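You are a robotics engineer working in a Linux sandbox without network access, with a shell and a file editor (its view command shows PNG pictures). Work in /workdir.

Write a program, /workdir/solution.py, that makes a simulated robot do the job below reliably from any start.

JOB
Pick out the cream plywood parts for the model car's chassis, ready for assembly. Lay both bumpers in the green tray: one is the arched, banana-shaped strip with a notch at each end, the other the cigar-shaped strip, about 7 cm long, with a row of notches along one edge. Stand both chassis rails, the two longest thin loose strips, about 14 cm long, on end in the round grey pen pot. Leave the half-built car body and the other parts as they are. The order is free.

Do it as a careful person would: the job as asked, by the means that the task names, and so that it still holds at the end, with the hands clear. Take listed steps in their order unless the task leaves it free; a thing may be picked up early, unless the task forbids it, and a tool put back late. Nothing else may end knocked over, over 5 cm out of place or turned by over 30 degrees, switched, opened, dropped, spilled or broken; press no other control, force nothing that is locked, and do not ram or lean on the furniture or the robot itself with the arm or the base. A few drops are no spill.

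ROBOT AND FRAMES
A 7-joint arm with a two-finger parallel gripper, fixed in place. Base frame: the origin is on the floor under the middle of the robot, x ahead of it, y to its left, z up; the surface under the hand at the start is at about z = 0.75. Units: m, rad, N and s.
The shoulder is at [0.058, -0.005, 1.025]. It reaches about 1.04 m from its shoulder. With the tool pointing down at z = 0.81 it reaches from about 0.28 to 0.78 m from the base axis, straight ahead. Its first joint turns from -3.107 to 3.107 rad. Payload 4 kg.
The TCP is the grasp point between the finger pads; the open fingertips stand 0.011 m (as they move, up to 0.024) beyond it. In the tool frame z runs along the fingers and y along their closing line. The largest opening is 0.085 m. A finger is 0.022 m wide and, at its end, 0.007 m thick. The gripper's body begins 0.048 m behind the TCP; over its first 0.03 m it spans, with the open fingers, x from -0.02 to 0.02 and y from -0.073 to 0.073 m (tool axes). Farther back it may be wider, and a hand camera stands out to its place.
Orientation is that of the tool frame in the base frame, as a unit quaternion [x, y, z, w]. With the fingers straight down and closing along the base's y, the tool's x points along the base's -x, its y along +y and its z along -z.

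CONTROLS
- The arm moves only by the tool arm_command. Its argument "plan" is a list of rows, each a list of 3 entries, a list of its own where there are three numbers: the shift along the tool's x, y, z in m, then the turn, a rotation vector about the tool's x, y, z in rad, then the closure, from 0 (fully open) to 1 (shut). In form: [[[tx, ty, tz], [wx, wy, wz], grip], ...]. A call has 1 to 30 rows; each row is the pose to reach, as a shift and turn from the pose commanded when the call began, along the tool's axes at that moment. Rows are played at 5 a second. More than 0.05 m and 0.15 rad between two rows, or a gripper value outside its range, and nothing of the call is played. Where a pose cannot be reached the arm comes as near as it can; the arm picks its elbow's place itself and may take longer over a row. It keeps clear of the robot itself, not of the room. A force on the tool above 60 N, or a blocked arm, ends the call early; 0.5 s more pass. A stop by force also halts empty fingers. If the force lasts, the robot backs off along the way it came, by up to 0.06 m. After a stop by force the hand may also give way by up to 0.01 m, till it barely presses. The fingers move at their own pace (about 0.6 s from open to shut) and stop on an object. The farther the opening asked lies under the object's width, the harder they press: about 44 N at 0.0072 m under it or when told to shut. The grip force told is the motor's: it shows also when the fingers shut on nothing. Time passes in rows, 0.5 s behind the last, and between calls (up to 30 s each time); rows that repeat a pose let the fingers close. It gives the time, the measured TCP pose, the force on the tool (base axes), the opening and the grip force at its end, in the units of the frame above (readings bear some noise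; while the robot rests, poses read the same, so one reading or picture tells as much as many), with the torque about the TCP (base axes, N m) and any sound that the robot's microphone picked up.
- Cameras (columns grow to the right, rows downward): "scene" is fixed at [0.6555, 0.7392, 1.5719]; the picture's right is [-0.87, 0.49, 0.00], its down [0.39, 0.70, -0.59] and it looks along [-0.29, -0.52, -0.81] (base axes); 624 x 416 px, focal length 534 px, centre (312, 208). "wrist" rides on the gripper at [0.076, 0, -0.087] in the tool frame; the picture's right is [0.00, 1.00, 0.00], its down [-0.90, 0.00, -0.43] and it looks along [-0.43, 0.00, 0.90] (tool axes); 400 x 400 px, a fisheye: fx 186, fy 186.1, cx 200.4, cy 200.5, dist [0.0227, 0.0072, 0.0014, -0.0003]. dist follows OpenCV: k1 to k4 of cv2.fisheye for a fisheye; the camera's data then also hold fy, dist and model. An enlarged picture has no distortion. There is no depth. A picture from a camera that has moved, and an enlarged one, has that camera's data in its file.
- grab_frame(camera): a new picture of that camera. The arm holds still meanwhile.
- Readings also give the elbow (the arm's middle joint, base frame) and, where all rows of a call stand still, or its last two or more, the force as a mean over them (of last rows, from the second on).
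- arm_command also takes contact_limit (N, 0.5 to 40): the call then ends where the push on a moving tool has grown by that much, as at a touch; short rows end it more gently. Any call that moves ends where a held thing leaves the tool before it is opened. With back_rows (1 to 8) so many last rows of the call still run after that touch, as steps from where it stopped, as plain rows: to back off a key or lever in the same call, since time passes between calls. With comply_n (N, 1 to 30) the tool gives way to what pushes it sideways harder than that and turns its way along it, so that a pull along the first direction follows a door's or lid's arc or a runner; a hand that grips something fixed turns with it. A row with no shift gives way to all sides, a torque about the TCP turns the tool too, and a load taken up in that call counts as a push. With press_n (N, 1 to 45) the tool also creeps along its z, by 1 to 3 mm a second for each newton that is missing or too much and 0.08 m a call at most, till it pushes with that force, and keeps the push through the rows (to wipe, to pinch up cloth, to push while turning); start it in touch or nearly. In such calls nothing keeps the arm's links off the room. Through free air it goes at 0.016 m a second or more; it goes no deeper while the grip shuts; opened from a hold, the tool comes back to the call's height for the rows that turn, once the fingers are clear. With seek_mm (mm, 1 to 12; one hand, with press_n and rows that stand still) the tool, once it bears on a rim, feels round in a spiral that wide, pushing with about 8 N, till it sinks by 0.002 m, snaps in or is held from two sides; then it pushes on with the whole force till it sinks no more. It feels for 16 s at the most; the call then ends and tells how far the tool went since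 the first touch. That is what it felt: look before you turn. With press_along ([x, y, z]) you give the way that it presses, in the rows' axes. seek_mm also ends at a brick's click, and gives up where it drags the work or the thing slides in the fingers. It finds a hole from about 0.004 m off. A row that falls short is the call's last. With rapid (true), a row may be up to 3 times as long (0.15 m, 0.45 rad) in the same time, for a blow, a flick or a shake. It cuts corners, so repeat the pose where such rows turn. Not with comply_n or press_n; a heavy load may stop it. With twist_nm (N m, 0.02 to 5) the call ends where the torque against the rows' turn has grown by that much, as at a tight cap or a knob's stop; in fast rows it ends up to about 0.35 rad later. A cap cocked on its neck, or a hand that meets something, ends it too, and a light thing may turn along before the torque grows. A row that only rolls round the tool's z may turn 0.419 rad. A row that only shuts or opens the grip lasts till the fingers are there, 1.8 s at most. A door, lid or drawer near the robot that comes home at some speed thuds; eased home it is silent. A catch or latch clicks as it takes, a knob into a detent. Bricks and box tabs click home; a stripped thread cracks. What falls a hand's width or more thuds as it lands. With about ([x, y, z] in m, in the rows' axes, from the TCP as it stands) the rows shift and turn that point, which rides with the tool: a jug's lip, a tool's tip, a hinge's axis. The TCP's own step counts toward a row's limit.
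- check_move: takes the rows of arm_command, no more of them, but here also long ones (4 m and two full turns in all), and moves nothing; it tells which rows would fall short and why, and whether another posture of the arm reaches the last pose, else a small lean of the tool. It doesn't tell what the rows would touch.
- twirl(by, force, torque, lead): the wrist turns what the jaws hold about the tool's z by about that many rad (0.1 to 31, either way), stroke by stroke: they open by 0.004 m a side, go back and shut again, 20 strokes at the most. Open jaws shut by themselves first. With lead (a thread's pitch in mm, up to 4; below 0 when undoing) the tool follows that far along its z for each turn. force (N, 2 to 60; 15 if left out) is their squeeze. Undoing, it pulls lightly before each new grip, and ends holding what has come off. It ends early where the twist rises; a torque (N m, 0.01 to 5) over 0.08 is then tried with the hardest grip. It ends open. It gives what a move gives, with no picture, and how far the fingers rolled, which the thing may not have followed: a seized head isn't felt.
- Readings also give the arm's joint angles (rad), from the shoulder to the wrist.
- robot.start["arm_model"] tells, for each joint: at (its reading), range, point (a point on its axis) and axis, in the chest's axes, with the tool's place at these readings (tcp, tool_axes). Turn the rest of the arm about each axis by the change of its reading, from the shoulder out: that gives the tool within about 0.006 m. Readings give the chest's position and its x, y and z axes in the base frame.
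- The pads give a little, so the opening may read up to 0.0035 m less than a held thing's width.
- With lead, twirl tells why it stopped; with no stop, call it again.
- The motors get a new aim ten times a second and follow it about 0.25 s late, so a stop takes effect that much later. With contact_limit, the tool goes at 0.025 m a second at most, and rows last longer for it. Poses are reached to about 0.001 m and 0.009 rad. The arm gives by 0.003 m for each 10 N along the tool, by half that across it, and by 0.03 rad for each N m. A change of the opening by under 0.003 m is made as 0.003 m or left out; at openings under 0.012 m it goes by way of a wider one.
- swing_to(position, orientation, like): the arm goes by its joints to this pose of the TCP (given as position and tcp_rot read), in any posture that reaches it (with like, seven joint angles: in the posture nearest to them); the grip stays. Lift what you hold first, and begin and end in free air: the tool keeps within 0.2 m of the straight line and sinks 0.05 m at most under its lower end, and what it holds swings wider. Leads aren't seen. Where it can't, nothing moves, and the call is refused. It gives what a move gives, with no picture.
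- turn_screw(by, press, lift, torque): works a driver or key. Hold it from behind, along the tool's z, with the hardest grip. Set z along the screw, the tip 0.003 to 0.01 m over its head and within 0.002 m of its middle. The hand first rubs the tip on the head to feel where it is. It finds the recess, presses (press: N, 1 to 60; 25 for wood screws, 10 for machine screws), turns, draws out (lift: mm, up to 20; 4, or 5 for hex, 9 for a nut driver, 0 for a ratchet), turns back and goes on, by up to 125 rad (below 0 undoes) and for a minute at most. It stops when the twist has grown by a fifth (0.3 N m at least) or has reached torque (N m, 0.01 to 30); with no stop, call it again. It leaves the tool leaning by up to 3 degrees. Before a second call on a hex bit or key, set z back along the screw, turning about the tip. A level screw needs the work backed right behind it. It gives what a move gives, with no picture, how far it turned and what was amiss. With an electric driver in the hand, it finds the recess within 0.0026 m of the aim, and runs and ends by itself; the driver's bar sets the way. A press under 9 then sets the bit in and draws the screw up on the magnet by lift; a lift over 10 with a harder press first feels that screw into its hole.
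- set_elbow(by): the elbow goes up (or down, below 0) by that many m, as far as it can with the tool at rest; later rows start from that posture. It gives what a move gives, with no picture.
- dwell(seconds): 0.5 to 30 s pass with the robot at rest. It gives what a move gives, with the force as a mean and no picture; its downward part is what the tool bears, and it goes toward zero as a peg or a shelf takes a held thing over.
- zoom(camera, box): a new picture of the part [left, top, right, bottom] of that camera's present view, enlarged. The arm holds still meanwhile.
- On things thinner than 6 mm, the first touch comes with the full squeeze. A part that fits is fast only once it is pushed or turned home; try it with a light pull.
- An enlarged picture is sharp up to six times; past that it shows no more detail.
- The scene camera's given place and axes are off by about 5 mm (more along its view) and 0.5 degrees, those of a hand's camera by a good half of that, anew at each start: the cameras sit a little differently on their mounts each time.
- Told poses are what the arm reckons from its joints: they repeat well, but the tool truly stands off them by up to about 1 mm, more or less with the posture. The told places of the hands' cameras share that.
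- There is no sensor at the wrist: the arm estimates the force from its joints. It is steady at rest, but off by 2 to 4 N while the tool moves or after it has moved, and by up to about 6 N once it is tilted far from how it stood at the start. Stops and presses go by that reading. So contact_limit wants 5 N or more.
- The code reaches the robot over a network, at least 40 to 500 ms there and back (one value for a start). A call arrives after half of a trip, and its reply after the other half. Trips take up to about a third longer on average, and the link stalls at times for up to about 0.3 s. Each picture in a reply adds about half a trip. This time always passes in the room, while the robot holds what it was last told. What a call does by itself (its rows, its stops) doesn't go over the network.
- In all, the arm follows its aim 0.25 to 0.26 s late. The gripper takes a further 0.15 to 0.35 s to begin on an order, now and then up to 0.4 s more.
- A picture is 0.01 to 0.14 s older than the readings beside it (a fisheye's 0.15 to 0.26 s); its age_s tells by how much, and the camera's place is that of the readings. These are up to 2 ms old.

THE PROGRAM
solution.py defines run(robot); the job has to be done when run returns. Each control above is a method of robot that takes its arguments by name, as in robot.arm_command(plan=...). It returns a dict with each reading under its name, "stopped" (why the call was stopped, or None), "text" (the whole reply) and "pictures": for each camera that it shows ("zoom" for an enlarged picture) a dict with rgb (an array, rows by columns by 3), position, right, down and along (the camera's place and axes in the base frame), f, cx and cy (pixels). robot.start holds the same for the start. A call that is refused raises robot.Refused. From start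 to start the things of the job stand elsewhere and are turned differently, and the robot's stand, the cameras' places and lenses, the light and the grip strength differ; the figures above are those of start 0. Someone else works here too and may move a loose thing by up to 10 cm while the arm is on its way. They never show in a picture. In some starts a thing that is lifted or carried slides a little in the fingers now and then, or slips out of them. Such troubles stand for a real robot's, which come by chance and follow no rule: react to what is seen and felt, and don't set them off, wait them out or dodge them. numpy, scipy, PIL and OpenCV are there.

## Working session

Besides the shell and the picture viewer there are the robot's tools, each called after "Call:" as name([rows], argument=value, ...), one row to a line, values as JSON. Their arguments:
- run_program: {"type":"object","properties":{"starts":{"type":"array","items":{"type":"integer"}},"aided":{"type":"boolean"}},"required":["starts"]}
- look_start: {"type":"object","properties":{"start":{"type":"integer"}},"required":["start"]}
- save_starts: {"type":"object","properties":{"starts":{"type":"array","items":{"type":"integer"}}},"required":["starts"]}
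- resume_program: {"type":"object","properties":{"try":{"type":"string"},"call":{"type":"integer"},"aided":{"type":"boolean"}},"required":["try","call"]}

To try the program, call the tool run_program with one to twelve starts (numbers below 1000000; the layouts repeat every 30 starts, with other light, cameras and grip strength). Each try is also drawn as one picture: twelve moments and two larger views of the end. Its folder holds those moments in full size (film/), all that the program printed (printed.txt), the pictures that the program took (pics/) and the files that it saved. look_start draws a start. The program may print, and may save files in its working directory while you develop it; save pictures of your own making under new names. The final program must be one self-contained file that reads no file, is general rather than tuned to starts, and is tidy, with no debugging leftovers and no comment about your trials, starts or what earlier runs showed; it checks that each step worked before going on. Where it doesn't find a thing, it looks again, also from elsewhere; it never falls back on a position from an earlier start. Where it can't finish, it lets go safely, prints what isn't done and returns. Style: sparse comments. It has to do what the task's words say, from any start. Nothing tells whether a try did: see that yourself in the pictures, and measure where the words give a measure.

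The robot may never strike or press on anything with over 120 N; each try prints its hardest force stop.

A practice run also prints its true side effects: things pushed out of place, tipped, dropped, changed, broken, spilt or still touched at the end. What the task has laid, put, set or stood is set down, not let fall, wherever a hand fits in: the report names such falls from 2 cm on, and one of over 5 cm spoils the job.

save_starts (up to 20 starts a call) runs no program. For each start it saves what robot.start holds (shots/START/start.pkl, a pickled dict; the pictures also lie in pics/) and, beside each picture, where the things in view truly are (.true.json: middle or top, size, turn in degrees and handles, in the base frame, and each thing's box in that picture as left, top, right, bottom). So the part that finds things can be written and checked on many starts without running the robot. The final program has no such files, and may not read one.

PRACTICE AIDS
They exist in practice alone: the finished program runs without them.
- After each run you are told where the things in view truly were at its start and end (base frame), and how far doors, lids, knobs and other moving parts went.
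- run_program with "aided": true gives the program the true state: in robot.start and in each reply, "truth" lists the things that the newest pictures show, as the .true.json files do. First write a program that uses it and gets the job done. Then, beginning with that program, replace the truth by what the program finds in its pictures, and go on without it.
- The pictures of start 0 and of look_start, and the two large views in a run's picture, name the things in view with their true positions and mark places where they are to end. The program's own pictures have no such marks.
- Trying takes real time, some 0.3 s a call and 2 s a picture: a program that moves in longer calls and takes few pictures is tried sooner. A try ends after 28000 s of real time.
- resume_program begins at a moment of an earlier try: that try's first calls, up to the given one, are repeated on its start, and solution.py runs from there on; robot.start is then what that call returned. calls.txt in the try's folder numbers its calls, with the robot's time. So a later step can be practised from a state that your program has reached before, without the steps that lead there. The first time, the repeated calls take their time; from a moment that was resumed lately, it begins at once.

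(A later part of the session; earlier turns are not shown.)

```bash
cd /workdir; cut -c1-230 runs/005_start0/printed.txt | head -230
```

```text
   #1 grab_frame {'camera': 'scene'}
 find_pot -> [[0.4955, 0.4196], 2.3053] (0.3s)
 find_tray -> Tray(centre=array([0.6546692 , 0.21552472]), yaw=np.float64(0.7134093169054567), score=np.float64(0.9528334786399303)) (0.1s)
   #2 zoom {'camera': 'scene', 'box': [1, 100, 375, 349]}
 find_parts -> [<chassi c=[0.5329, 0.2701, 0.7546] yaw=63.5 pitch=0.0 s=0.968>, <chassi c=[0.8198, 0.1686, 0.7513] yaw=-53.1 pitch=0.0 s=0.572>, <chassi c=[0.88, 0.1896, 0.752] yaw=36.8 pitch=0.0 s=0.538>] (3.2s)
 find_parts -> [<cigar- c=[0.5478, 0.2977, 0.7498] yaw=63.5 pitch=0.0 s=0.742>, <cigar- c=[0.5152, 0.2347, 0.7514] yaw=-116.0 pitch=0.0 s=0.649>, <cigar- c=[0.5677, 0.4058, 0.7475] yaw=-149.9 pitch=0.0 s=0.595>] (1.3s)
 find_parts -> [<banana c=[0.517, 0.2325, 0.7503] yaw=-116.0 pitch=0.0 s=0.596>, <banana c=[0.5524, 0.3019, 0.7538] yaw=57.6 pitch=0.0 s=0.593>, <banana c=[0.8374, 0.1436, 0.7521] yaw=-52.7 pitch=0.0 s=0.520>] (1.2s)
   #3 zoom {'camera': 'scene', 'box': [1, 165, 375, 414]}
 find_parts -> [<chassi c=[0.5327, 0.2698, 0.7538] yaw=63.5 pitch=0.0 s=0.969>, <chassi c=[0.88, 0.19, 0.7523] yaw=36.8 pitch=0.0 s=0.612>, <chassi c=[0.8406, 0.2434, 0.752] yaw=-143.1 pitch=0.0 s=0.609>] (3.3s)
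 find_parts -> [<cigar- c=[0.5754, 0.415, 0.7589] yaw=33.9 pitch=0.0 s=0.966>, <cigar- c=[0.5476, 0.297, 0.7486] yaw=63.6 pitch=0.0 s=0.742>, <cigar- c=[0.5701, 0.4547, 0.7514] yaw=176.8 pitch=0.0 s=0.686>] (1.1s)
 find_parts -> [<banana c=[0.5695, 0.4549, 0.7597] yaw=-4.3 pitch=0.0 s=0.972>, <banana c=[0.5695, 0.4122, 0.7548] yaw=31.8 pitch=0.0 s=0.628>, <banana c=[0.5523, 0.3013, 0.7529] yaw=57.7 pitch=0.0 s=0.591>] (1.1s)
   #4 zoom {'camera': 'scene', 'box': [248, 100, 622, 349]}
 find_parts -> [<chassi c=[0.1779, 0.3849, 0.7555] yaw=-85.6 pitch=0.0 s=0.960>, <chassi c=[0.2995, 0.1593, 0.7534] yaw=-45.2 pitch=0.0 s=0.526>, <chassi c=[0.3691, 0.0887, 0.7528] yaw=-45.1 pitch=0.0 s=0.508>] (3.1s)
 find_parts -> [<cigar- c=[0.177, 0.3491, 0.7506] yaw=-85.7 pitch=0.0 s=0.768>, <cigar- c=[0.173, 0.4168, 0.7512] yaw=93.4 pitch=0.0 s=0.665>, <cigar- c=[0.5685, 0.4074, 0.7507] yaw=-149.9 pitch=0.0 s=0.590>] (1.1s)
 find_parts -> [<banana c=[0.1742, 0.3436, 0.7492] yaw=-85.0 pitch=0.0 s=0.680>, <banana c=[0.1678, 0.4204, 0.7503] yaw=-94.7 pitch=0.0 s=0.594>, <banana c=[0.1758, 0.3792, 0.755] yaw=-82.4 pitch=0.0 s=0.470>] (1.0s)
   #5 zoom {'camera': 'scene', 'box': [248, 165, 622, 414]}
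 find_parts -> [<chassi c=[0.1781, 0.3851, 0.7557] yaw=-85.5 pitch=0.0 s=0.955>, <chassi c=[0.3429, 0.6421, 0.7531] yaw=-38.2 pitch=0.0 s=0.524>, <chassi c=[0.3245, 0.1186, 0.7518] yaw=-29.3 pitch=0.0 s=0.510>] (3.3s)
 find_parts -> [<cigar- c=[0.5743, 0.4127, 0.753] yaw=-146.3 pitch=0.0 s=0.848>, <cigar- c=[0.1767, 0.3487, 0.7499] yaw=-85.8 pitch=0.0 s=0.771>, <cigar- c=[0.1733, 0.4174, 0.7518] yaw=93.5 pitch=0.0 s=0.672>] (1.2s)
 find_parts -> [<banana c=[0.5696, 0.4552, 0.7605] yaw=-4.3 pitch=0.0 s=0.969>, <banana c=[0.5683, 0.4119, 0.7546] yaw=-148.6 pitch=0.0 s=0.670>, <banana c=[0.1741, 0.343, 0.7487] yaw=-83.5 pitch=0.0 s=0.667>] (1.1s)
   #6 swing_to rows=0 t=32.2 p=[0.5826, 0.1913, 1.005] F=[1.5, 0.5, -1.3] gap=0.0851 q=[0.34, 0.62, -0.01, 1.11, 0.0, 1.4, -0.04]  
   #7 arm_command rows=2 t=33.3 p=[0.5821, 0.1919, 0.9553] F=[1.1, -0.2, -1.1] gap=0.0851 q=[0.34, 0.65, -0.02, 1.22, 0.01, 1.26, -0.04]  
   #8 arm_command rows=1 t=34.1 p=[0.5821, 0.1919, 0.9551] F=[1.4, -0.1, -1.7] gap=0.0851 q=[0.34, 0.65, -0.02, 1.22, 0.01, 1.26, -0.04]  
   #9 zoom {'camera': 'wrist', 'box': [122, 150, 279, 307]}
   #10 arm_command rows=1 t=35.9 p=[0.5822, 0.1918, 0.9552] F=[1.3, -0.1, -1.5] gap=0.0265 q=[0.34, 0.65, -0.02, 1.22, 0.01, 1.26, -0.04]  
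   #11 zoom {'camera': 'wrist', 'box': [122, 150, 279, 307]}
 camera_offset -> [[-0.0012, 0.0005, 0.0061], 0.8421] (0.2s)
   #12 grab_frame {'camera': 'wrist'}
 find_pot -> [[0.4988, 0.4108], 2.2868] (0.4s)
 find_tray -> Tray(centre=array([0.66038311, 0.20734513]), yaw=np.float64(0.7086248883877803), score=np.float64(1.0)) (0.1s)
   #13 zoom {'camera': 'wrist', 'box': [149, 57, 264, 172]}
 find_parts -> [] (0.3s)
 find_parts -> [] (0.2s)
   #14 arm_command rows=7 t=40.0 p=[0.4403, 0.3626, 0.9551] F=[1.6, -1.0, -1.3] gap=0.0265 q=[0.68, 0.59, -0.13, 1.34, 0.08, 1.22, -0.14]  
   #15 grab_frame {'camera': 'wrist'}
 find_pot -> [[0.4994, 0.4116], 2.4922] (0.3s)
 find_tray -> Tray(centre=array([0.66055695, 0.20817313]), yaw=np.float64(0.7016150357543885), score=np.float64(0.8968035744973363)) (0.1s)
   #16 zoom {'camera': 'wrist', 'box': [116, 30, 284, 198]}
 find_standing -> [] (0.1s)
   #17 arm_command rows=3 t=42.4 p=[0.5143, 0.3702, 0.9554] F=[0.6, -0.5, -1.5] gap=0.0265 q=[0.63, 0.74, -0.1, 1.07, 0.07, 1.34, -0.1]  
   #18 grab_frame {'camera': 'wrist'}
 find_pot -> [[0.4999, 0.4123], 2.3774] (0.4s)
 find_tray -> Tray(centre=array([0.6604878 , 0.20843023]), yaw=np.float64(3.842661434405467), score=np.float64(0.9308398023994354)) (0.1s)
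 find_parts -> [<cigar- c=[0.5792, 0.4053, 0.7562] yaw=34.1 pitch=0.0 s=0.964>, <cigar- c=[0.5525, 0.2882, 0.7477] yaw=63.6 pitch=0.0 s=0.763>, <cigar- c=[0.7231, 0.5071, 0.7507] yaw=116.1 pitch=0.0 s=0.749>, <cigar- c=[0.5748, 0.
   #19 zoom {'camera': 'wrist', 'box': [160, 72, 252, 164]}
 find_parts -> [<cigar- c=[0.5792, 0.405, 0.7549] yaw=34.3 pitch=0.0 s=0.971>, <cigar- c=[0.5759, 0.4486, 0.7448] yaw=176.2 pitch=0.0 s=0.612>] (0.6s)
 find -> [<cigar- c=[0.5792, 0.405, 0.7549] yaw=34.3 pitch=0.0 s=0.971>, view] (3.1s)
   #20 check every row is in reach
 choose_grasp -> Grasp(along=0.004, facing=1, tilt=np.float64(-0.08726646259971647), lean=np.float64(0.0)) (1.8s)
   #21 arm_command rows=1 t=49.0 p=[0.5139, 0.3702, 0.9554] F=[1.1, -0.2, -1.2] gap=0.0237 q=[0.63, 0.74, -0.1, 1.08, 0.08, 1.34, -0.11]  
   #22 arm_command rows=5 t=51.2 p=[0.5841, 0.4081, 0.8866] F=[0.9, 0.1, -0.2] gap=0.0237 q=[0.64, 1.11, -0.08, 0.52, 0.07, 1.6, -0.08]  
   #23 grab_frame {'camera': 'wrist'}
 find_pot -> [[0.7124, 0.5076], 0.2766] (0.3s)
 find_tray -> Tray(centre=array([0.6597627 , 0.20934329]), yaw=np.float64(0.7124698851435229), score=np.float64(0.8733894945490585)) (0.1s)
   #24 arm_command rows=4 t=53.5 p=[0.5842, 0.4087, 0.8066] F=[0.7, -0.4, 0.1] gap=0.0237 q=[0.64, 1.16, -0.08, 0.66, 0.07, 1.41, -0.09]  
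   #25 zoom {'camera': 'wrist', 'box': [150, 157, 250, 258]}
   #26 arm_command rows=1 t=54.5 p=[0.5841, 0.4086, 0.8051] F=[2.0, -1.3, 0.1] gap=0.0237 q=[0.64, 1.16, -0.08, 0.66, 0.07, 1.4, -0.09]  
   #27 arm_command rows=3 t=55.7 p=[0.5839, 0.4087, 0.7803] F=[1.9, 0.6, -0.6] gap=0.0237 q=[0.64, 1.19, -0.08, 0.68, 0.07, 1.35, -0.09]  
   #28 arm_command rows=11 t=58.3 p=[0.5838, 0.4087, 0.7747] F=[1.4, -0.5, 0.5] gap=0.0237 q=[0.64, 1.2, -0.08, 0.69, 0.07, 1.34, -0.09] STOP stopped in row 10: the force on the tool changed by as much as was asked; the commanded 
 touch -> -0.0003 (0.0s)
   #29 arm_command rows=1 t=59.9 p=[0.5845, 0.4094, 0.7774] F=[1.0, -0.6, 1.6] gap=0.0 q=[0.64, 1.2, -0.08, 0.68, 0.07, 1.35, -0.08]  
   #30 arm_command rows=1 t=61.1 p=[0.5847, 0.4091, 0.7772] F=[1.7, -0.4, 2.7] gap=0.0248 q=[0.64, 1.2, -0.08, 0.68, 0.07, 1.35, -0.08]  
cigar-shaped bumper: the fingers missed the cigar-shaped bumper; trying again
   #31 arm_command rows=6 t=63.1 p=[0.5841, 0.409, 0.955] F=[2.4, 0.8, -1.5] gap=0.0248 q=[0.65, 1.15, -0.07, 0.2, 0.06, 1.87, -0.07]  
   #32 arm_command rows=3 t=64.8 p=[0.5165, 0.3609, 0.9542] F=[2.3, 1.3, -0.3] gap=0.0248 q=[0.62, 0.72, -0.1, 1.1, 0.07, 1.32, -0.1]  
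   #33 grab_frame {'camera': 'wrist'}
 find_pot -> [[0.4263, 0.4396], 2.1601] (0.3s)
 find_tray -> Tray(centre=array([0.66061527, 0.20741571]), yaw=np.float64(3.849191406616791), score=np.float64(0.9345810894323299)) (0.1s)
 find_parts -> [<cigar- c=[0.5738, 0.4113, 0.7557] yaw=36.1 pitch=0.0 s=0.933>, <cigar- c=[0.5523, 0.2878, 0.7472] yaw=63.8 pitch=0.0 s=0.767>, <cigar- c=[0.7225, 0.5069, 0.7532] yaw=118.2 pitch=0.0 s=0.752>, <cigar- c=[0.5738, 0.
   #34 zoom {'camera': 'wrist', 'box': [149, 70, 241, 163]}
 find_parts -> [<cigar- c=[0.5741, 0.4114, 0.7552] yaw=36.3 pitch=0.0 s=0.947>, <cigar- c=[0.575, 0.4504, 0.7444] yaw=179.3 pitch=0.0 s=0.617>] (0.6s)
 find -> [<cigar- c=[0.5741, 0.4114, 0.7552] yaw=36.3 pitch=0.0 s=0.947>, view] (2.8s)
   #35 check every row is in reach
 choose_grasp -> Grasp(along=-0.008, facing=1, tilt=np.float64(0.3141592653589793), lean=np.float64(0.0)) (2.3s)
   #36 arm_command rows=1 t=71.2 p=[0.5168, 0.3613, 0.9543] F=[2.8, 0.9, -1.4] gap=0.0248 q=[0.62, 0.73, -0.1, 1.09, 0.07, 1.33, -0.1]  
   #37 arm_command rows=6 t=73.1 p=[0.5668, 0.4059, 0.8888] F=[1.8, 0.9, -2.4] gap=0.0248 q=[0.63, 0.74, -0.09, 1.35, 0.11, 0.75, -0.12]  
   #38 grab_frame {'camera': 'wrist'}
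 find_pot -> [[0.7046, 0.494], 0.2807] (0.3s)
 find_tray -> Tray(centre=array([0.65956487, 0.20635647]), yaw=np.float64(0.7026015690876047), score=np.float64(0.9082475104264193)) (0.1s)
   #39 arm_command rows=4 t=75.4 p=[0.5671, 0.4059, 0.8081] F=[1.8, 1.1, -0.1] gap=0.0248 q=[0.64, 0.84, -0.07, 1.43, 0.12, 0.56, -0.13]  
   #40 zoom {'camera': 'wrist', 'box': [144, 162, 256, 274]}
   #41 arm_command rows=1 t=76.6 p=[0.567, 0.4058, 0.8086] F=[1.8, 1.3, -0.6] gap=0.0248 q=[0.64, 0.84, -0.07, 1.43, 0.12, 0.56, -0.13]  
   #42 arm_command rows=3 t=77.8 p=[0.5666, 0.4061, 0.7837] F=[1.4, 0.0, -1.6] gap=0.0248 q=[0.64, 0.88, -0.06, 1.44, 0.13, 0.51, -0.14]  
   #43 arm_command rows=11 t=80.7 p=[0.5669, 0.4065, 0.776] F=[0.2, -1.7, 1.9] gap=0.0248 q=[0.64, 0.9, -0.06, 1.44, 0.13, 0.49, -0.14]  
 touch -> None (0.0s)
   #44 arm_command rows=1 t=81.9 p=[0.5675, 0.4065, 0.7764] F=[1.4, -1.3, 2.9] gap=0.0161 q=[0.64, 0.9, -0.06, 1.44, 0.13, 0.49, -0.14]  
   #45 arm_command rows=4 t=83.3 p=[0.5668, 0.4063, 0.804] F=[2.1, 1.3, -1.2] gap=0.0161 q=[0.64, 0.85, -0.07, 1.43, 0.12, 0.55, -0.14]  
   #46 zoom {'camera': 'wrist', 'box': [129, 156, 270, 297]}
 fit_held -> <cigar- c=[0.5738, 0.4114, 0.7866] yaw=36.7 pitch=4.6 s=0.816> (0.5s)
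 route -> [<Pose [0.5668, 0.4062, 0.8043] [36.3, 18.0, 0.0]>, <Pose [0.671, 0.2255, 0.8081] [-14.7, 18.0, 0.0]>, <Pose [0.671, 0.2255, 0.8081] [-14.7, 18.0, 0.0]>] (0.1s)
   #47 check every row is in reach
   #48 arm_command rows=13 t=87.7 p=[0.6711, 0.2258, 0.8075] F=[0.6, -0.4, -0.8] gap=0.0161 q=[0.6, 0.89, 0.29, 1.34, -0.04, 0.68, -0.67]  
   #49 zoom {'camera': 'wrist', 'box': [130, 156, 270, 295]}
 fit_held -> <cigar- c=[0.6799, 0.223, 0.7901] yaw=-14.3 pitch=4.4 s=0.770> (0.3s)
   #50 grab_frame {'camera': 'wrist'}
 find_pot -> [[0.735, 0.4259], 0.1217] (0.2s)
 find_tray -> Tray(centre=array([0.65886991, 0.20532395]), yaw=np.float64(0.7196589480876565), score=np.float64(0.5073818897637795)) (0.1s)
 route -> [<Pose [0.671, 0.2255, 0.8081] [-14.7, 18.0, 0.0]>, <Pose [0.6695, 0.2251, 0.8081] [-13.8, 18.0, 0.0]>, <Pose [0.6695, 0.2251, 0.8081] [-13.8, 18.0, 0.0]>] (0.0s)
   #51 check every row is in reach
   #52 arm_command rows=1 t=89.9 p=[0.6698, 0.2255, 0.8078] F=[-0.1, 0.1, -0.3] gap=0.0161 q=[0.6, 0.89, 0.28, 1.35, -0.04, 0.68, -0.66]  
   #53 arm_command rows=3 t=91.2 p=[0.6699, 0.2247, 0.7837] F=[0.6, -0.3, 0.2] gap=0.0161 q=[0.59, 0.92, 0.28, 1.36, -0.04, 0.63, -0.67]  
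   #54 arm_command rows=11 t=94.2 p=[0.6699, 0.2258, 0.7783] F=[-0.6, -0.3, 6.0] gap=0.0161 q=[0.6, 0.93, 0.28, 1.36, -0.04, 0.62, -0.67] STOP stopped in row 11: the force on the tool changed by as much as was asked; the commanded
 touch -> 0.0002 (0.0s)
   #55 arm_command rows=1 t=95.6 p=[0.6698, 0.2258, 0.7781] F=[1.8, 0.0, -0.2] gap=0.0248 q=[0.6, 0.93, 0.28, 1.36, -0.04, 0.62, -0.67]  
   #56 arm_command rows=4 t=97.0 p=[0.6692, 0.225, 0.8187] F=[2.8, 0.9, -2.3] gap=0.0248 q=[0.6, 0.87, 0.28, 1.35, -0.03, 0.7, -0.66]  
   #57 arm_command rows=4 t=98.6 p=[0.6695, 0.2245, 0.9554] F=[1.6, 0.0, -2.0] gap=0.0248 q=[0.59, 0.71, 0.3, 1.18, -0.01, 1.02, -0.63]  
   #58 arm_command rows=7 t=100.6 p=[0.5862, 0.1826, 0.9552] F=[2.3, -0.6, 1.8] gap=0.0248 q=[0.37, 0.65, 0.06, 1.22, -0.04, 1.27, -0.0]  
   #59 grab_frame {'camera': 'wrist'}
 find_pot -> [[0.4261, 0.4401], 0.5856] (0.4s)
 find_tray -> Tray(centre=array([0.65736258, 0.2066779 ]), yaw=np.float64(3.8477096262265373), score=np.float64(0.9108105459178673)) (0.1s)
   #60 zoom {'camera': 'wrist', 'box': [142, 60, 256, 174]}
 find_parts -> [<cigar- c=[0.6775, 0.2244, 0.7586] yaw=-13.8 pitch=0.0 s=0.968>, <cigar- c=[0.6775, 0.2244, 0.7587] yaw=-13.8 pitch=0.0 s=0.968>] (0.7s)
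 find_parts -> [<banana c=[0.6791, 0.2266, 0.7507] yaw=164.6 pitch=0.0 s=0.579>, <banana c=[0.6622, 0.232, 0.7581] yaw=-21.7 pitch=0.0 s=0.498>] (0.5s)
   #61 arm_command rows=7 t=105.8 p=[0.511, 0.4072, 0.9556] F=[1.4, 0.3, -0.7] gap=0.0248 q=[0.72, 0.79, -0.04, 0.96, 0.03, 1.39, -0.08]  
   #62 grab_frame {'camera': 'wrist'}
 find_pot -> [[0.4275, 0.4398], 1.6553] (0.4s)
 find_tray -> Tray(centre=array([0.66144374, 0.20860107]), yaw=np.float64(0.7005180292328386), score=np.float64(0.8227170723286725)) (0.1s)
 find_parts -> [<banana c=[0.5727, 0.4469, 0.7561] yaw=-1.1 pitch=0.0 s=0.975>, <banana c=[0.5571, 0.2883, 0.7411] yaw=63.2 pitch=0.0 s=0.720>, <banana c=[0.355, 0.3653, 0.76] yaw=-157.8 pitch=0.0 s=0.710>, <banana c=[0.3773, 0.37
   #63 zoom {'camera': 'wrist', 'box': [161, 74, 249, 162]}
 find_parts -> [<banana c=[0.5727, 0.4465, 0.7551] yaw=-1.2 pitch=0.0 s=0.975>, <banana c=[0.5831, 0.5113, 0.7442] yaw=-70.0 pitch=0.0 s=0.475>] (0.5s)
 find -> [<banana c=[0.5727, 0.4465, 0.7551] yaw=-1.2 pitch=0.0 s=0.975>, view] (2.9s)
   #64 check every row is in reach
 choose_grasp -> Grasp(along=0.012, facing=1, tilt=np.float64(-0.08726646259971647), lean=np.float64(0.0)) (2.8s)
   #65 arm_command rows=1 t=113.9 p=[0.5099, 0.4079, 0.9541] F=[0.9, 0.3, -0.9] gap=0.0288 q=[0.72, 0.79, -0.04, 0.96, 0.03, 1.39, -0.08]  
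   #66 arm_command rows=9 t=116.4 p=[0.5868, 0.446, 0.8858] F=[2.0, -0.4, -1.2] gap=0.0288 q=[0.68, 1.24, 0.07, 0.23, -0.12, 1.74, -0.7]  
   #67 grab_frame {'camera': 'wrist'}
 find_pot -> [[0.7212, 0.5035], 0.2366] (0.3s)
 find_tray -> Tray(centre=array([0.66369455, 0.20102422]), yaw=np.float64(0.6930189968040922), score=np.float64(0.8031476392705471)) (0.1s)
   #68 arm_command rows=4 t=118.6 p=[0.5869, 0.4466, 0.8067] F=[2.3, -0.2, -0.4] gap=0.0288 q=[0.69, 1.25, 0.06, 0.46, -0.12, 1.5, -0.68]  
   #69 zoom {'camera': 'wrist', 'box': [159, 174, 244, 260]}
   #70 arm_command rows=1 t=119.8 p=[0.588, 0.4446, 0.8045] F=[1.4, 0.4, -0.3] gap=0.0288 q=[0.68, 1.25, 0.06, 0.47, -0.12, 1.49, -0.67]  
   #71 arm_command rows=3 t=121.0 p=[0.5881, 0.4446, 0.7795] F=[2.8, -0.5, 0.6] gap=0.0288 q=[0.69, 1.27, 0.06, 0.5, -0.12, 1.44, -0.67]  
   #72 arm_command rows=11 t=123.8 p=[0.5878, 0.4445, 0.7745] F=[-0.1, -0.1, 0.1] gap=0.0288 q=[0.69, 1.27, 0.06, 0.5, -0.12, 1.43, -0.67] STOP stopped in row 10: the force on the tool changed by as much as was asked; the commande
 touch -> -0.0002 (0.0s)
   #73 arm_command rows=1 t=125.2 p=[0.5887, 0.4442, 0.7768] F=[0.7, -0.2, 1.7] gap=0.0 q=[0.69, 1.27, 0.06, 0.5, -0.12, 1.43, -0.67]  
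   #74 arm_command rows=1 t=126.6 p=[0.5888, 0.4443, 0.7768] F=[2.2, 1.9, 2.9] gap=0.0288 q=[0.69, 1.26, 0.06, 0.52, -0.12, 1.42, -0.67]  
banana-shaped bumper: the fingers missed the banana-shaped bumper; trying again
   #75 arm_command rows=6 t=129.1 p=[0.5865, 0.4439, 0.9157] F=[2.2, 0.6, -2.3] gap=0.0288 q=[0.67, 1.29, 0.06, 0.02, -0.12, 1.9, -0.71]  
while backing off: the arm fell short
   #76 arm_command rows=2 t=130.2 p=[0.5861, 0.4429, 0.9243] F=[1.1, 0.1, -1.0] gap=0.0288 q=[0.67, 1.27, 0.06, 0.02, -0.12, 1.9, -0.71]  
banana-shaped bumper: the arm fell short; trying again
   #77 arm_command rows=1 t=131.5 p=[0.5848, 0.4417, 0.9333] F=[1.3, 0.4, -1.9] gap=0.0288 q=[0.67, 1.26, 0.06, 0.02, -0.12, 1.91, -0.71]  
while backing off: the arm fell short
   #78 arm_command rows=1 t=132.7 p=[0.5838, 0.4413, 0.9415] F=[1.2, 0.8, -2.0] gap=0.0288 q=[0.67, 1.25, 0.06, 0.02, -0.12, 1.92, -0.71]  
banana-shaped bumper: the arm fell short; trying again
   #79 arm_command rows=1 t=135.9 p=[0.5825, 0.4391, 0.9534] F=[1.9, 0.5, -1.9] gap=0.0288 q=[0.67, 1.23, -0.01, 0.04, -0.05, 1.92, -0.71]  
   #80 arm_command rows=7 t=138.1 p=[0.5125, 0.3994, 0.9542] F=[2.4, 0.9, -1.1] gap=0.0288 q=[0.68, 0.78, -0.11, 0.98, 0.08, 1.38, -0.1]  
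   #81 grab_frame {'camera': 'wrist'}
 find_pot -> [[0.428, 0.4401], 1.8290] (0.3s)
 find_tray -> Tray(centre=array([0.66126437, 0.20896367]), yaw=np.float64(0.7020113840770645), score=np.float64(0.8161966987620357)) (0.1s)
 find_parts -> [<banana c=[0.5711, 0.476, 0.7545] yaw=-6.2 pitch=0.0 s=0.889>, <banana c=[0.3749, 0.3744, 0.757] yaw=23.6 pitch=0.0 s=0.713>, <banana c=[0.5578, 0.2899, 0.7406] yaw=62.5 pitch=0.0 s=0.711>, <banana c=[0.6754, 0.231
   #82 zoom {'camera': 'wrist', 'box': [140, 61, 228, 149]}
 find_parts -> [<banana c=[0.5706, 0.4755, 0.7551] yaw=-6.2 pitch=0.0 s=0.931>, <banana c=[0.5483, 0.5459, 0.7559] yaw=26.2 pitch=0.0 s=0.507>] (0.6s)
 find -> [<banana c=[0.5706, 0.4755, 0.7551] yaw=-6.2 pitch=0.0 s=0.931>, view] (3.0s)
   #83 check every row is in reach
 choose_grasp -> Grasp(along=0.018, facing=1, tilt=np.float64(-0.08726646259971647), lean=np.float64(0.08726646259971647)) (2.1s)
   #84 arm_command rows=1 t=144.5 p=[0.5123, 0.3996, 0.9544] F=[2.6, 0.9, -0.4] gap=0.0288 q=[0.68, 0.78, -0.11, 0.99, 0.08, 1.38, -0.11]  
   #85 arm_command rows=9 t=147.0 p=[0.5898, 0.4707, 0.8872] F=[2.2, 1.3, -0.5] gap=0.0288 q=[0.67, 1.23, -0.01, 0.25, -0.12, 1.67, -0.79]  
   #86 grab_frame {'camera': 'wrist'}
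 find_pot -> [[0.7205, 0.505], 0.2388] (0.3s)
 find_tray -> None (0.1s)
   #87 arm_command rows=4 t=149.1 p=[0.5897, 0.4717, 0.8089] F=[2.4, 0.9, -1.1] gap=0.0288 q=[0.67, 1.24, -0.02, 0.47, -0.11, 1.44, -0.76]  
   #88 zoom {'camera': 'wrist', 'box': [164, 180, 245, 262]}
   #89 arm_command rows=1 t=150.2 p=[0.5912, 0.4696, 0.809] F=[1.1, 0.4, -1.9] gap=0.0288 q=[0.66, 1.24, -0.02, 0.47, -0.11, 1.44, -0.76]  
   #90 arm_command rows=3 t=151.4 p=[0.5912, 0.4694, 0.7836] F=[2.8, 1.1, -0.5] gap=0.0288 q=[0.66, 1.26, -0.02, 0.5, -0.11, 1.38, -0.75]  
   #91 arm_command rows=11 t=154.3 p=[0.5915, 0.4698, 0.7758] F=[-0.4, 0.0, 1.4] gap=0.0292 q=[0.66, 1.27, -0.02, 0.5, -0.11, 1.37, -0.75]  
 touch -> None (0.0s)
   #92 arm_command rows=1 t=155.7 p=[0.5921, 0.4684, 0.7769] F=[2.3, -0.8, 4.0] gap=0.0 q=[0.66, 1.27, -0.01, 0.52, -0.11, 1.36, -0.75]  
   #93 arm_command rows=1 t=157.9 p=[0.592, 0.4685, 0.7767] F=[1.8, 1.2, -0.5] gap=0.0288 q=[0.66, 1.27, -0.02, 0.51, -0.11, 1.37, -0.75]  
banana-shaped bumper: the fingers missed the banana-shaped bumper; trying again
   #94 arm_command rows=6 t=160.2 p=[0.5904, 0.4686, 0.9246] F=[1.5, -0.3, -1.5] gap=0.0288 q=[0.67, 1.28, -0.01, 0.02, -0.12, 1.84, -0.81]  
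while backing off: the arm fell short
   #95 arm_command rows=1 t=161.4 p=[0.589, 0.4681, 0.9335] F=[1.5, 0.3, -2.1] gap=0.0288 q=[0.67, 1.26, -0.01, 0.02, -0.12, 1.85, -0.81]  
banana-shaped bumper: the arm fell short; trying again
   #96 arm_command rows=1 t=162.5 p=[0.5878, 0.4666, 0.9443] F=[1.2, 0.8, -0.8] gap=0.0288 q=[0.67, 1.25, -0.01, 0.02, -0.12, 1.86, -0.81]  
while backing off: the arm fell short
   #97 arm_command rows=1 t=163.5 p=[0.5871, 0.4651, 0.9536] F=[1.7, 0.3, -0.3] gap=0.0288 q=[0.66, 1.23, -0.01, 0.03, -0.12, 1.86, -0.81]  
   #98 arm_command rows=9 t=166.1 p=[0.512, 0.4269, 0.9549] F=[1.7, 1.5, -0.9] gap=0.0288 q=[0.73, 0.83, -0.07, 0.88, 0.06, 1.43, -0.09]  
   #99 grab_frame {'camera': 'wrist'}
 find_pot -> [[0.4282, 0.4397], 1.5757] (0.3s)
 find_tray -> Tray(centre=array([0.6606438 , 0.20843103]), yaw=np.float64(3.8446896294655337), score=np.float64(0.794794035885772)) (0.1s)
 find_parts -> [<banana c=[0.5707, 0.481, 0.7573] yaw=-10.1 pitch=0.0 s=0.861>, <banana c=[0.5565, 0.287, 0.7418] yaw=64.0 pitch=0.0 s=0.715>, <banana c=[0.3762, 0.3968, 0.7554] yaw=-158.2 pitch=0.0 s=0.699>, <banana c=[0.3633, 0.
   #100 zoom {'camera': 'wrist', 'box': [153, 70, 241, 158]}
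 find_parts -> [<banana c=[0.5711, 0.4813, 0.7545] yaw=-10.7 pitch=0.0 s=0.856>, <banana c=[0.5779, 0.5211, 0.7541] yaw=-52.3 pitch=0.0 s=0.400>] (0.6s)
   #101 zoom {'camera': 'wrist', 'box': [240, 161, 309, 230]}
 find_parts -> [<banana c=[0.5577, 0.2874, 0.7401] yaw=-110.6 pitch=0.0 s=0.498>, <banana c=[0.5292, 0.2396, 0.7529] yaw=-115.8 pitch=0.0 s=0.445>] (0.6s)
   #102 zoom {'camera': 'wrist', 'box': [156, 72, 244, 160]}
 find_parts -> [<banana c=[0.571, 0.4813, 0.755] yaw=-10.6 pitch=0.0 s=0.856>, <banana c=[0.5781, 0.5212, 0.7522] yaw=-53.0 pitch=0.0 s=0.396>] (0.6s)
   #103 arm_command rows=11 t=173.9 p=[0.3736, 0.0828, 0.9546] F=[1.1, -0.1, -1.4] gap=0.0288 q=[0.31, 0.15, 0.07, 2.02, -0.02, 0.97, -0.02]  
   #104 grab_frame {'camera': 'wrist'}
 find_pot -> [[0.3664, 0.0457], 0.5510] (0.2s)
 find_tray -> None (0.0s)
   #105 arm_command rows=4 t=175.9 p=[0.3741, 0.0832, 1.078] F=[0.8, 0.2, -1.7] gap=0.0288 q=[0.31, 0.04, 0.06, 1.72, -0.0, 1.38, -0.04]  
   #106 grab_frame {'camera': 'scene'}
 find_pot -> [[0.4245, 0.4469], 2.1202] (0.3s)
 find_tray -> Tray(centre=array([0.653606  , 0.21541838]), yaw=np.float64(3.844062285849655), score=np.float64(0.864650514206031)) (0.1s)
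   #107 zoom {'camera': 'scene', 'box': [1, 100, 375, 349]}
 find_parts -> [<chassi c=[0.5329, 0.2702, 0.7547] yaw=63.5 pitch=0.0 s=0.969>, <chassi c=[0.8199, 0.1684, 0.751] yaw=-53.1 pitch=0.0 s=0.572>, <chassi c=[0.8798, 0.1897, 0.7523] yaw=36.8 pitch=0.0 s=0.539>] (3.1s)
 find_parts -> [<cigar- c=[0.6718, 0.24, 0.7646] yaw=-14.5 pitch=0.0 s=0.909>, <cigar- c=[0.5476, 0.2969, 0.7485] yaw=63.5 pitch=0.0 s=0.738>, <cigar- c=[0.5163, 0.2305, 0.7507] yaw=-121.7 pitch=0.0 s=0.649>] (1.3s)
 find_parts -> [<banana c=[0.6762, 0.2315, 0.7546] yaw=165.8 pitch=0.0 s=0.665>, <banana c=[0.5515, 0.2986, 0.7489] yaw=-109.7 pitch=0.0 s=0.594>, <banana c=[0.5172, 0.2332, 0.751] yaw=-116.2 pitch=0.0 s=0.594>] (1.1s)
   #108 zoom {'camera': 'scene', 'box': [1, 165, 375, 414]}
 find_parts -> [<chassi c=[0.5328, 0.2698, 0.754] yaw=63.5 pitch=0.0 s=0.969>, <chassi c=[0.8799, 0.1899, 0.7522] yaw=36.9 pitch=0.0 s=0.612>, <chassi c=[0.8394, 0.243, 0.7527] yaw=-143.1 pitch=0.0 s=0.606>] (3.0s)
 find_parts -> [<cigar- c=[0.6718, 0.2398, 0.764] yaw=-14.5 pitch=0.0 s=0.912>, <cigar- c=[0.5476, 0.2971, 0.7489] yaw=63.5 pitch=0.0 s=0.738>, <cigar- c=[0.5154, 0.235, 0.7517] yaw=-116.6 pitch=0.0 s=0.653>] (1.1s)
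 find_parts -> [<banana c=[0.5678, 0.4899, 0.758] yaw=-11.2 pitch=0.0 s=0.919>, <banana c=[0.5174, 0.2338, 0.7519] yaw=-116.1 pitch=0.0 s=0.591>, <banana c=[0.5518, 0.3002, 0.7502] yaw=-121.3 pitch=0.0 s=0.583>] (1.0s)
   #109 zoom {'camera': 'scene', 'box': [248, 100, 622, 349]}
 find_parts -> [<chassi c=[0.1778, 0.3849, 0.7552] yaw=-85.5 pitch=0.0 s=0.958>, <chassi c=[-0.0456, 0.506, 0.7538] yaw=135.2 pitch=0.0 s=0.642>, <chassi c=[0.2992, 0.1589, 0.753] yaw=-45.1 pitch=0.0 s=0.516>] (2.8s)
 find_parts -> [<cigar- c=[0.1769, 0.3492, 0.7504] yaw=-85.6 pitch=0.0 s=0.770>, <cigar- c=[0.1731, 0.4169, 0.7514] yaw=93.4 pitch=0.0 s=0.665>, <cigar- c=[0.1783, 0.3754, 0.7544] yaw=-84.6 pitch=0.0 s=0.568>] (1.1s)
 find_parts -> [<banana c=[0.1748, 0.3455, 0.7501] yaw=93.0 pitch=0.0 s=0.659>, <banana c=[0.1674, 0.4202, 0.7497] yaw=-94.8 pitch=0.0 s=0.594>, <banana c=[0.1758, 0.3792, 0.7548] yaw=-82.3 pitch=0.0 s=0.469>] (1.0s)
   #110 zoom {'camera': 'scene', 'box': [248, 165, 622, 414]}
 find_parts -> [<chassi c=[0.1784, 0.3853, 0.7562] yaw=-85.5 pitch=0.0 s=0.953>, <chassi c=[0.3427, 0.6421, 0.7525] yaw=-38.2 pitch=0.0 s=0.525>, <chassi c=[0.3297, 0.1158, 0.7519] yaw=-29.3 pitch=0.0 s=0.479>] (3.0s)
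 find_parts -> [<cigar- c=[0.1768, 0.3486, 0.7501] yaw=-85.8 pitch=0.0 s=0.773>, <cigar- c=[0.318, 0.6629, 0.753] yaw=142.7 pitch=0.0 s=0.686>, <cigar- c=[0.1775, 0.4205, 0.7591] yaw=94.1 pitch=0.0 s=0.672>] (1.1s)
 find_parts -> [<banana c=[0.5678, 0.4899, 0.7581] yaw=-11.2 pitch=0.0 s=0.919>, <banana c=[0.1734, 0.3423, 0.748] yaw=-88.1 pitch=0.0 s=0.674>, <banana c=[0.311, 0.668, 0.7489] yaw=-36.2 pitch=0.0 s=0.656>] (1.0s)
   #111 arm_command rows=12 t=201.1 p=[0.51, 0.4408, 0.9546] F=[1.9, -0.8, -1.5] gap=0.0288 q=[0.74, 0.87, -0.1, 0.82, 0.07, 1.47, -0.1]  
   #112 grab_frame {'camera': 'wrist'}
 find_pot -> [[0.4298, 0.4405], 1.4996] (0.3s)
 find_tray -> Tray(centre=array([0.66138779, 0.20874178]), yaw=np.float64(0.714361842282227), score=np.float64(0.7817140960756658)) (0.1s)
 find_parts -> [<banana c=[0.5714, 0.4816, 0.7578] yaw=-10.6 pitch=0.0 s=0.849>, <banana c=[0.5574, 0.2875, 0.7433] yaw=63.1 pitch=0.0 s=0.708>, <banana c=[0.3732, 0.4086, 0.7562] yaw=-157.2 pitch=0.0 s=0.686>, <banana c=[0.3752, 
   #113 zoom {'camera': 'wrist', 'box': [162, 73, 250, 161]}
 find_parts -> [<banana c=[0.5708, 0.4814, 0.7554] yaw=-10.6 pitch=0.0 s=0.855>, <banana c=[0.5812, 0.5261, 0.751] yaw=118.8 pitch=0.0 s=0.350>] (0.6s)
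   #114 zoom {'camera': 'wrist', 'box': [247, 166, 314, 233]}
 find_parts -> [<banana c=[0.5557, 0.2839, 0.7423] yaw=57.9 pitch=0.0 s=0.453>, <banana c=[0.5291, 0.2394, 0.7526] yaw=-115.7 pitch=0.0 s=0.444>] (0.6s)
   #115 zoom {'camera': 'wrist', 'box': [157, 72, 245, 160]}
 find_parts -> [<banana c=[0.5708, 0.4814, 0.7554] yaw=-10.6 pitch=0.0 s=0.856>, <banana c=[0.5758, 0.5215, 0.7542] yaw=-46.8 pitch=0.0 s=0.417>] (0.6s)
   #116 arm_command rows=14 t=209.4 p=[0.6035, -0.0125, 0.9541] F=[1.6, 0.6, -1.2] gap=0.0288 q=[0.02, 0.63, 0.08, 1.27, -0.06, 1.25, 0.05]  
   #117 grab_frame {'camera': 'wrist'}
 find_pot -> [[0.8342, 0.1926], 0.1044] (0.3s)
 find_tray -> Tray(centre=array([0.65920795, 0.20597062]), yaw=np.float64(0.7022777141954832), score=np.float64(0.8356873409948241)) (0.1s)
 find_parts -> [<banana c=[0.6791, 0.2257, 0.7543] yaw=165.3 pitch=0.0 s=0.722>, <banana c=[0.8473, 0.1371, 0.748] yaw=-51.2 pitch=0.0 s=0.556>, <banana c=[0.8156, 0.2115, 0.756] yaw=37.1 pitch=0.0 s=0.507>, <banana c=[0.8538, 0.1
   #118 zoom {'camera': 'wrist', 'box': [29, 95, 102, 168]}
 find_parts -> [<banana c=[0.6783, 0.231, 0.7488] yaw=164.9 pitch=0.0 s=0.621>, <banana c=[0.6783, 0.2309, 0.7489] yaw=164.9 pitch=0.0 s=0.621>] (1.2s)
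   #119 zoom {'camera': 'wrist', 'box': [156, 71, 245, 160]}
```

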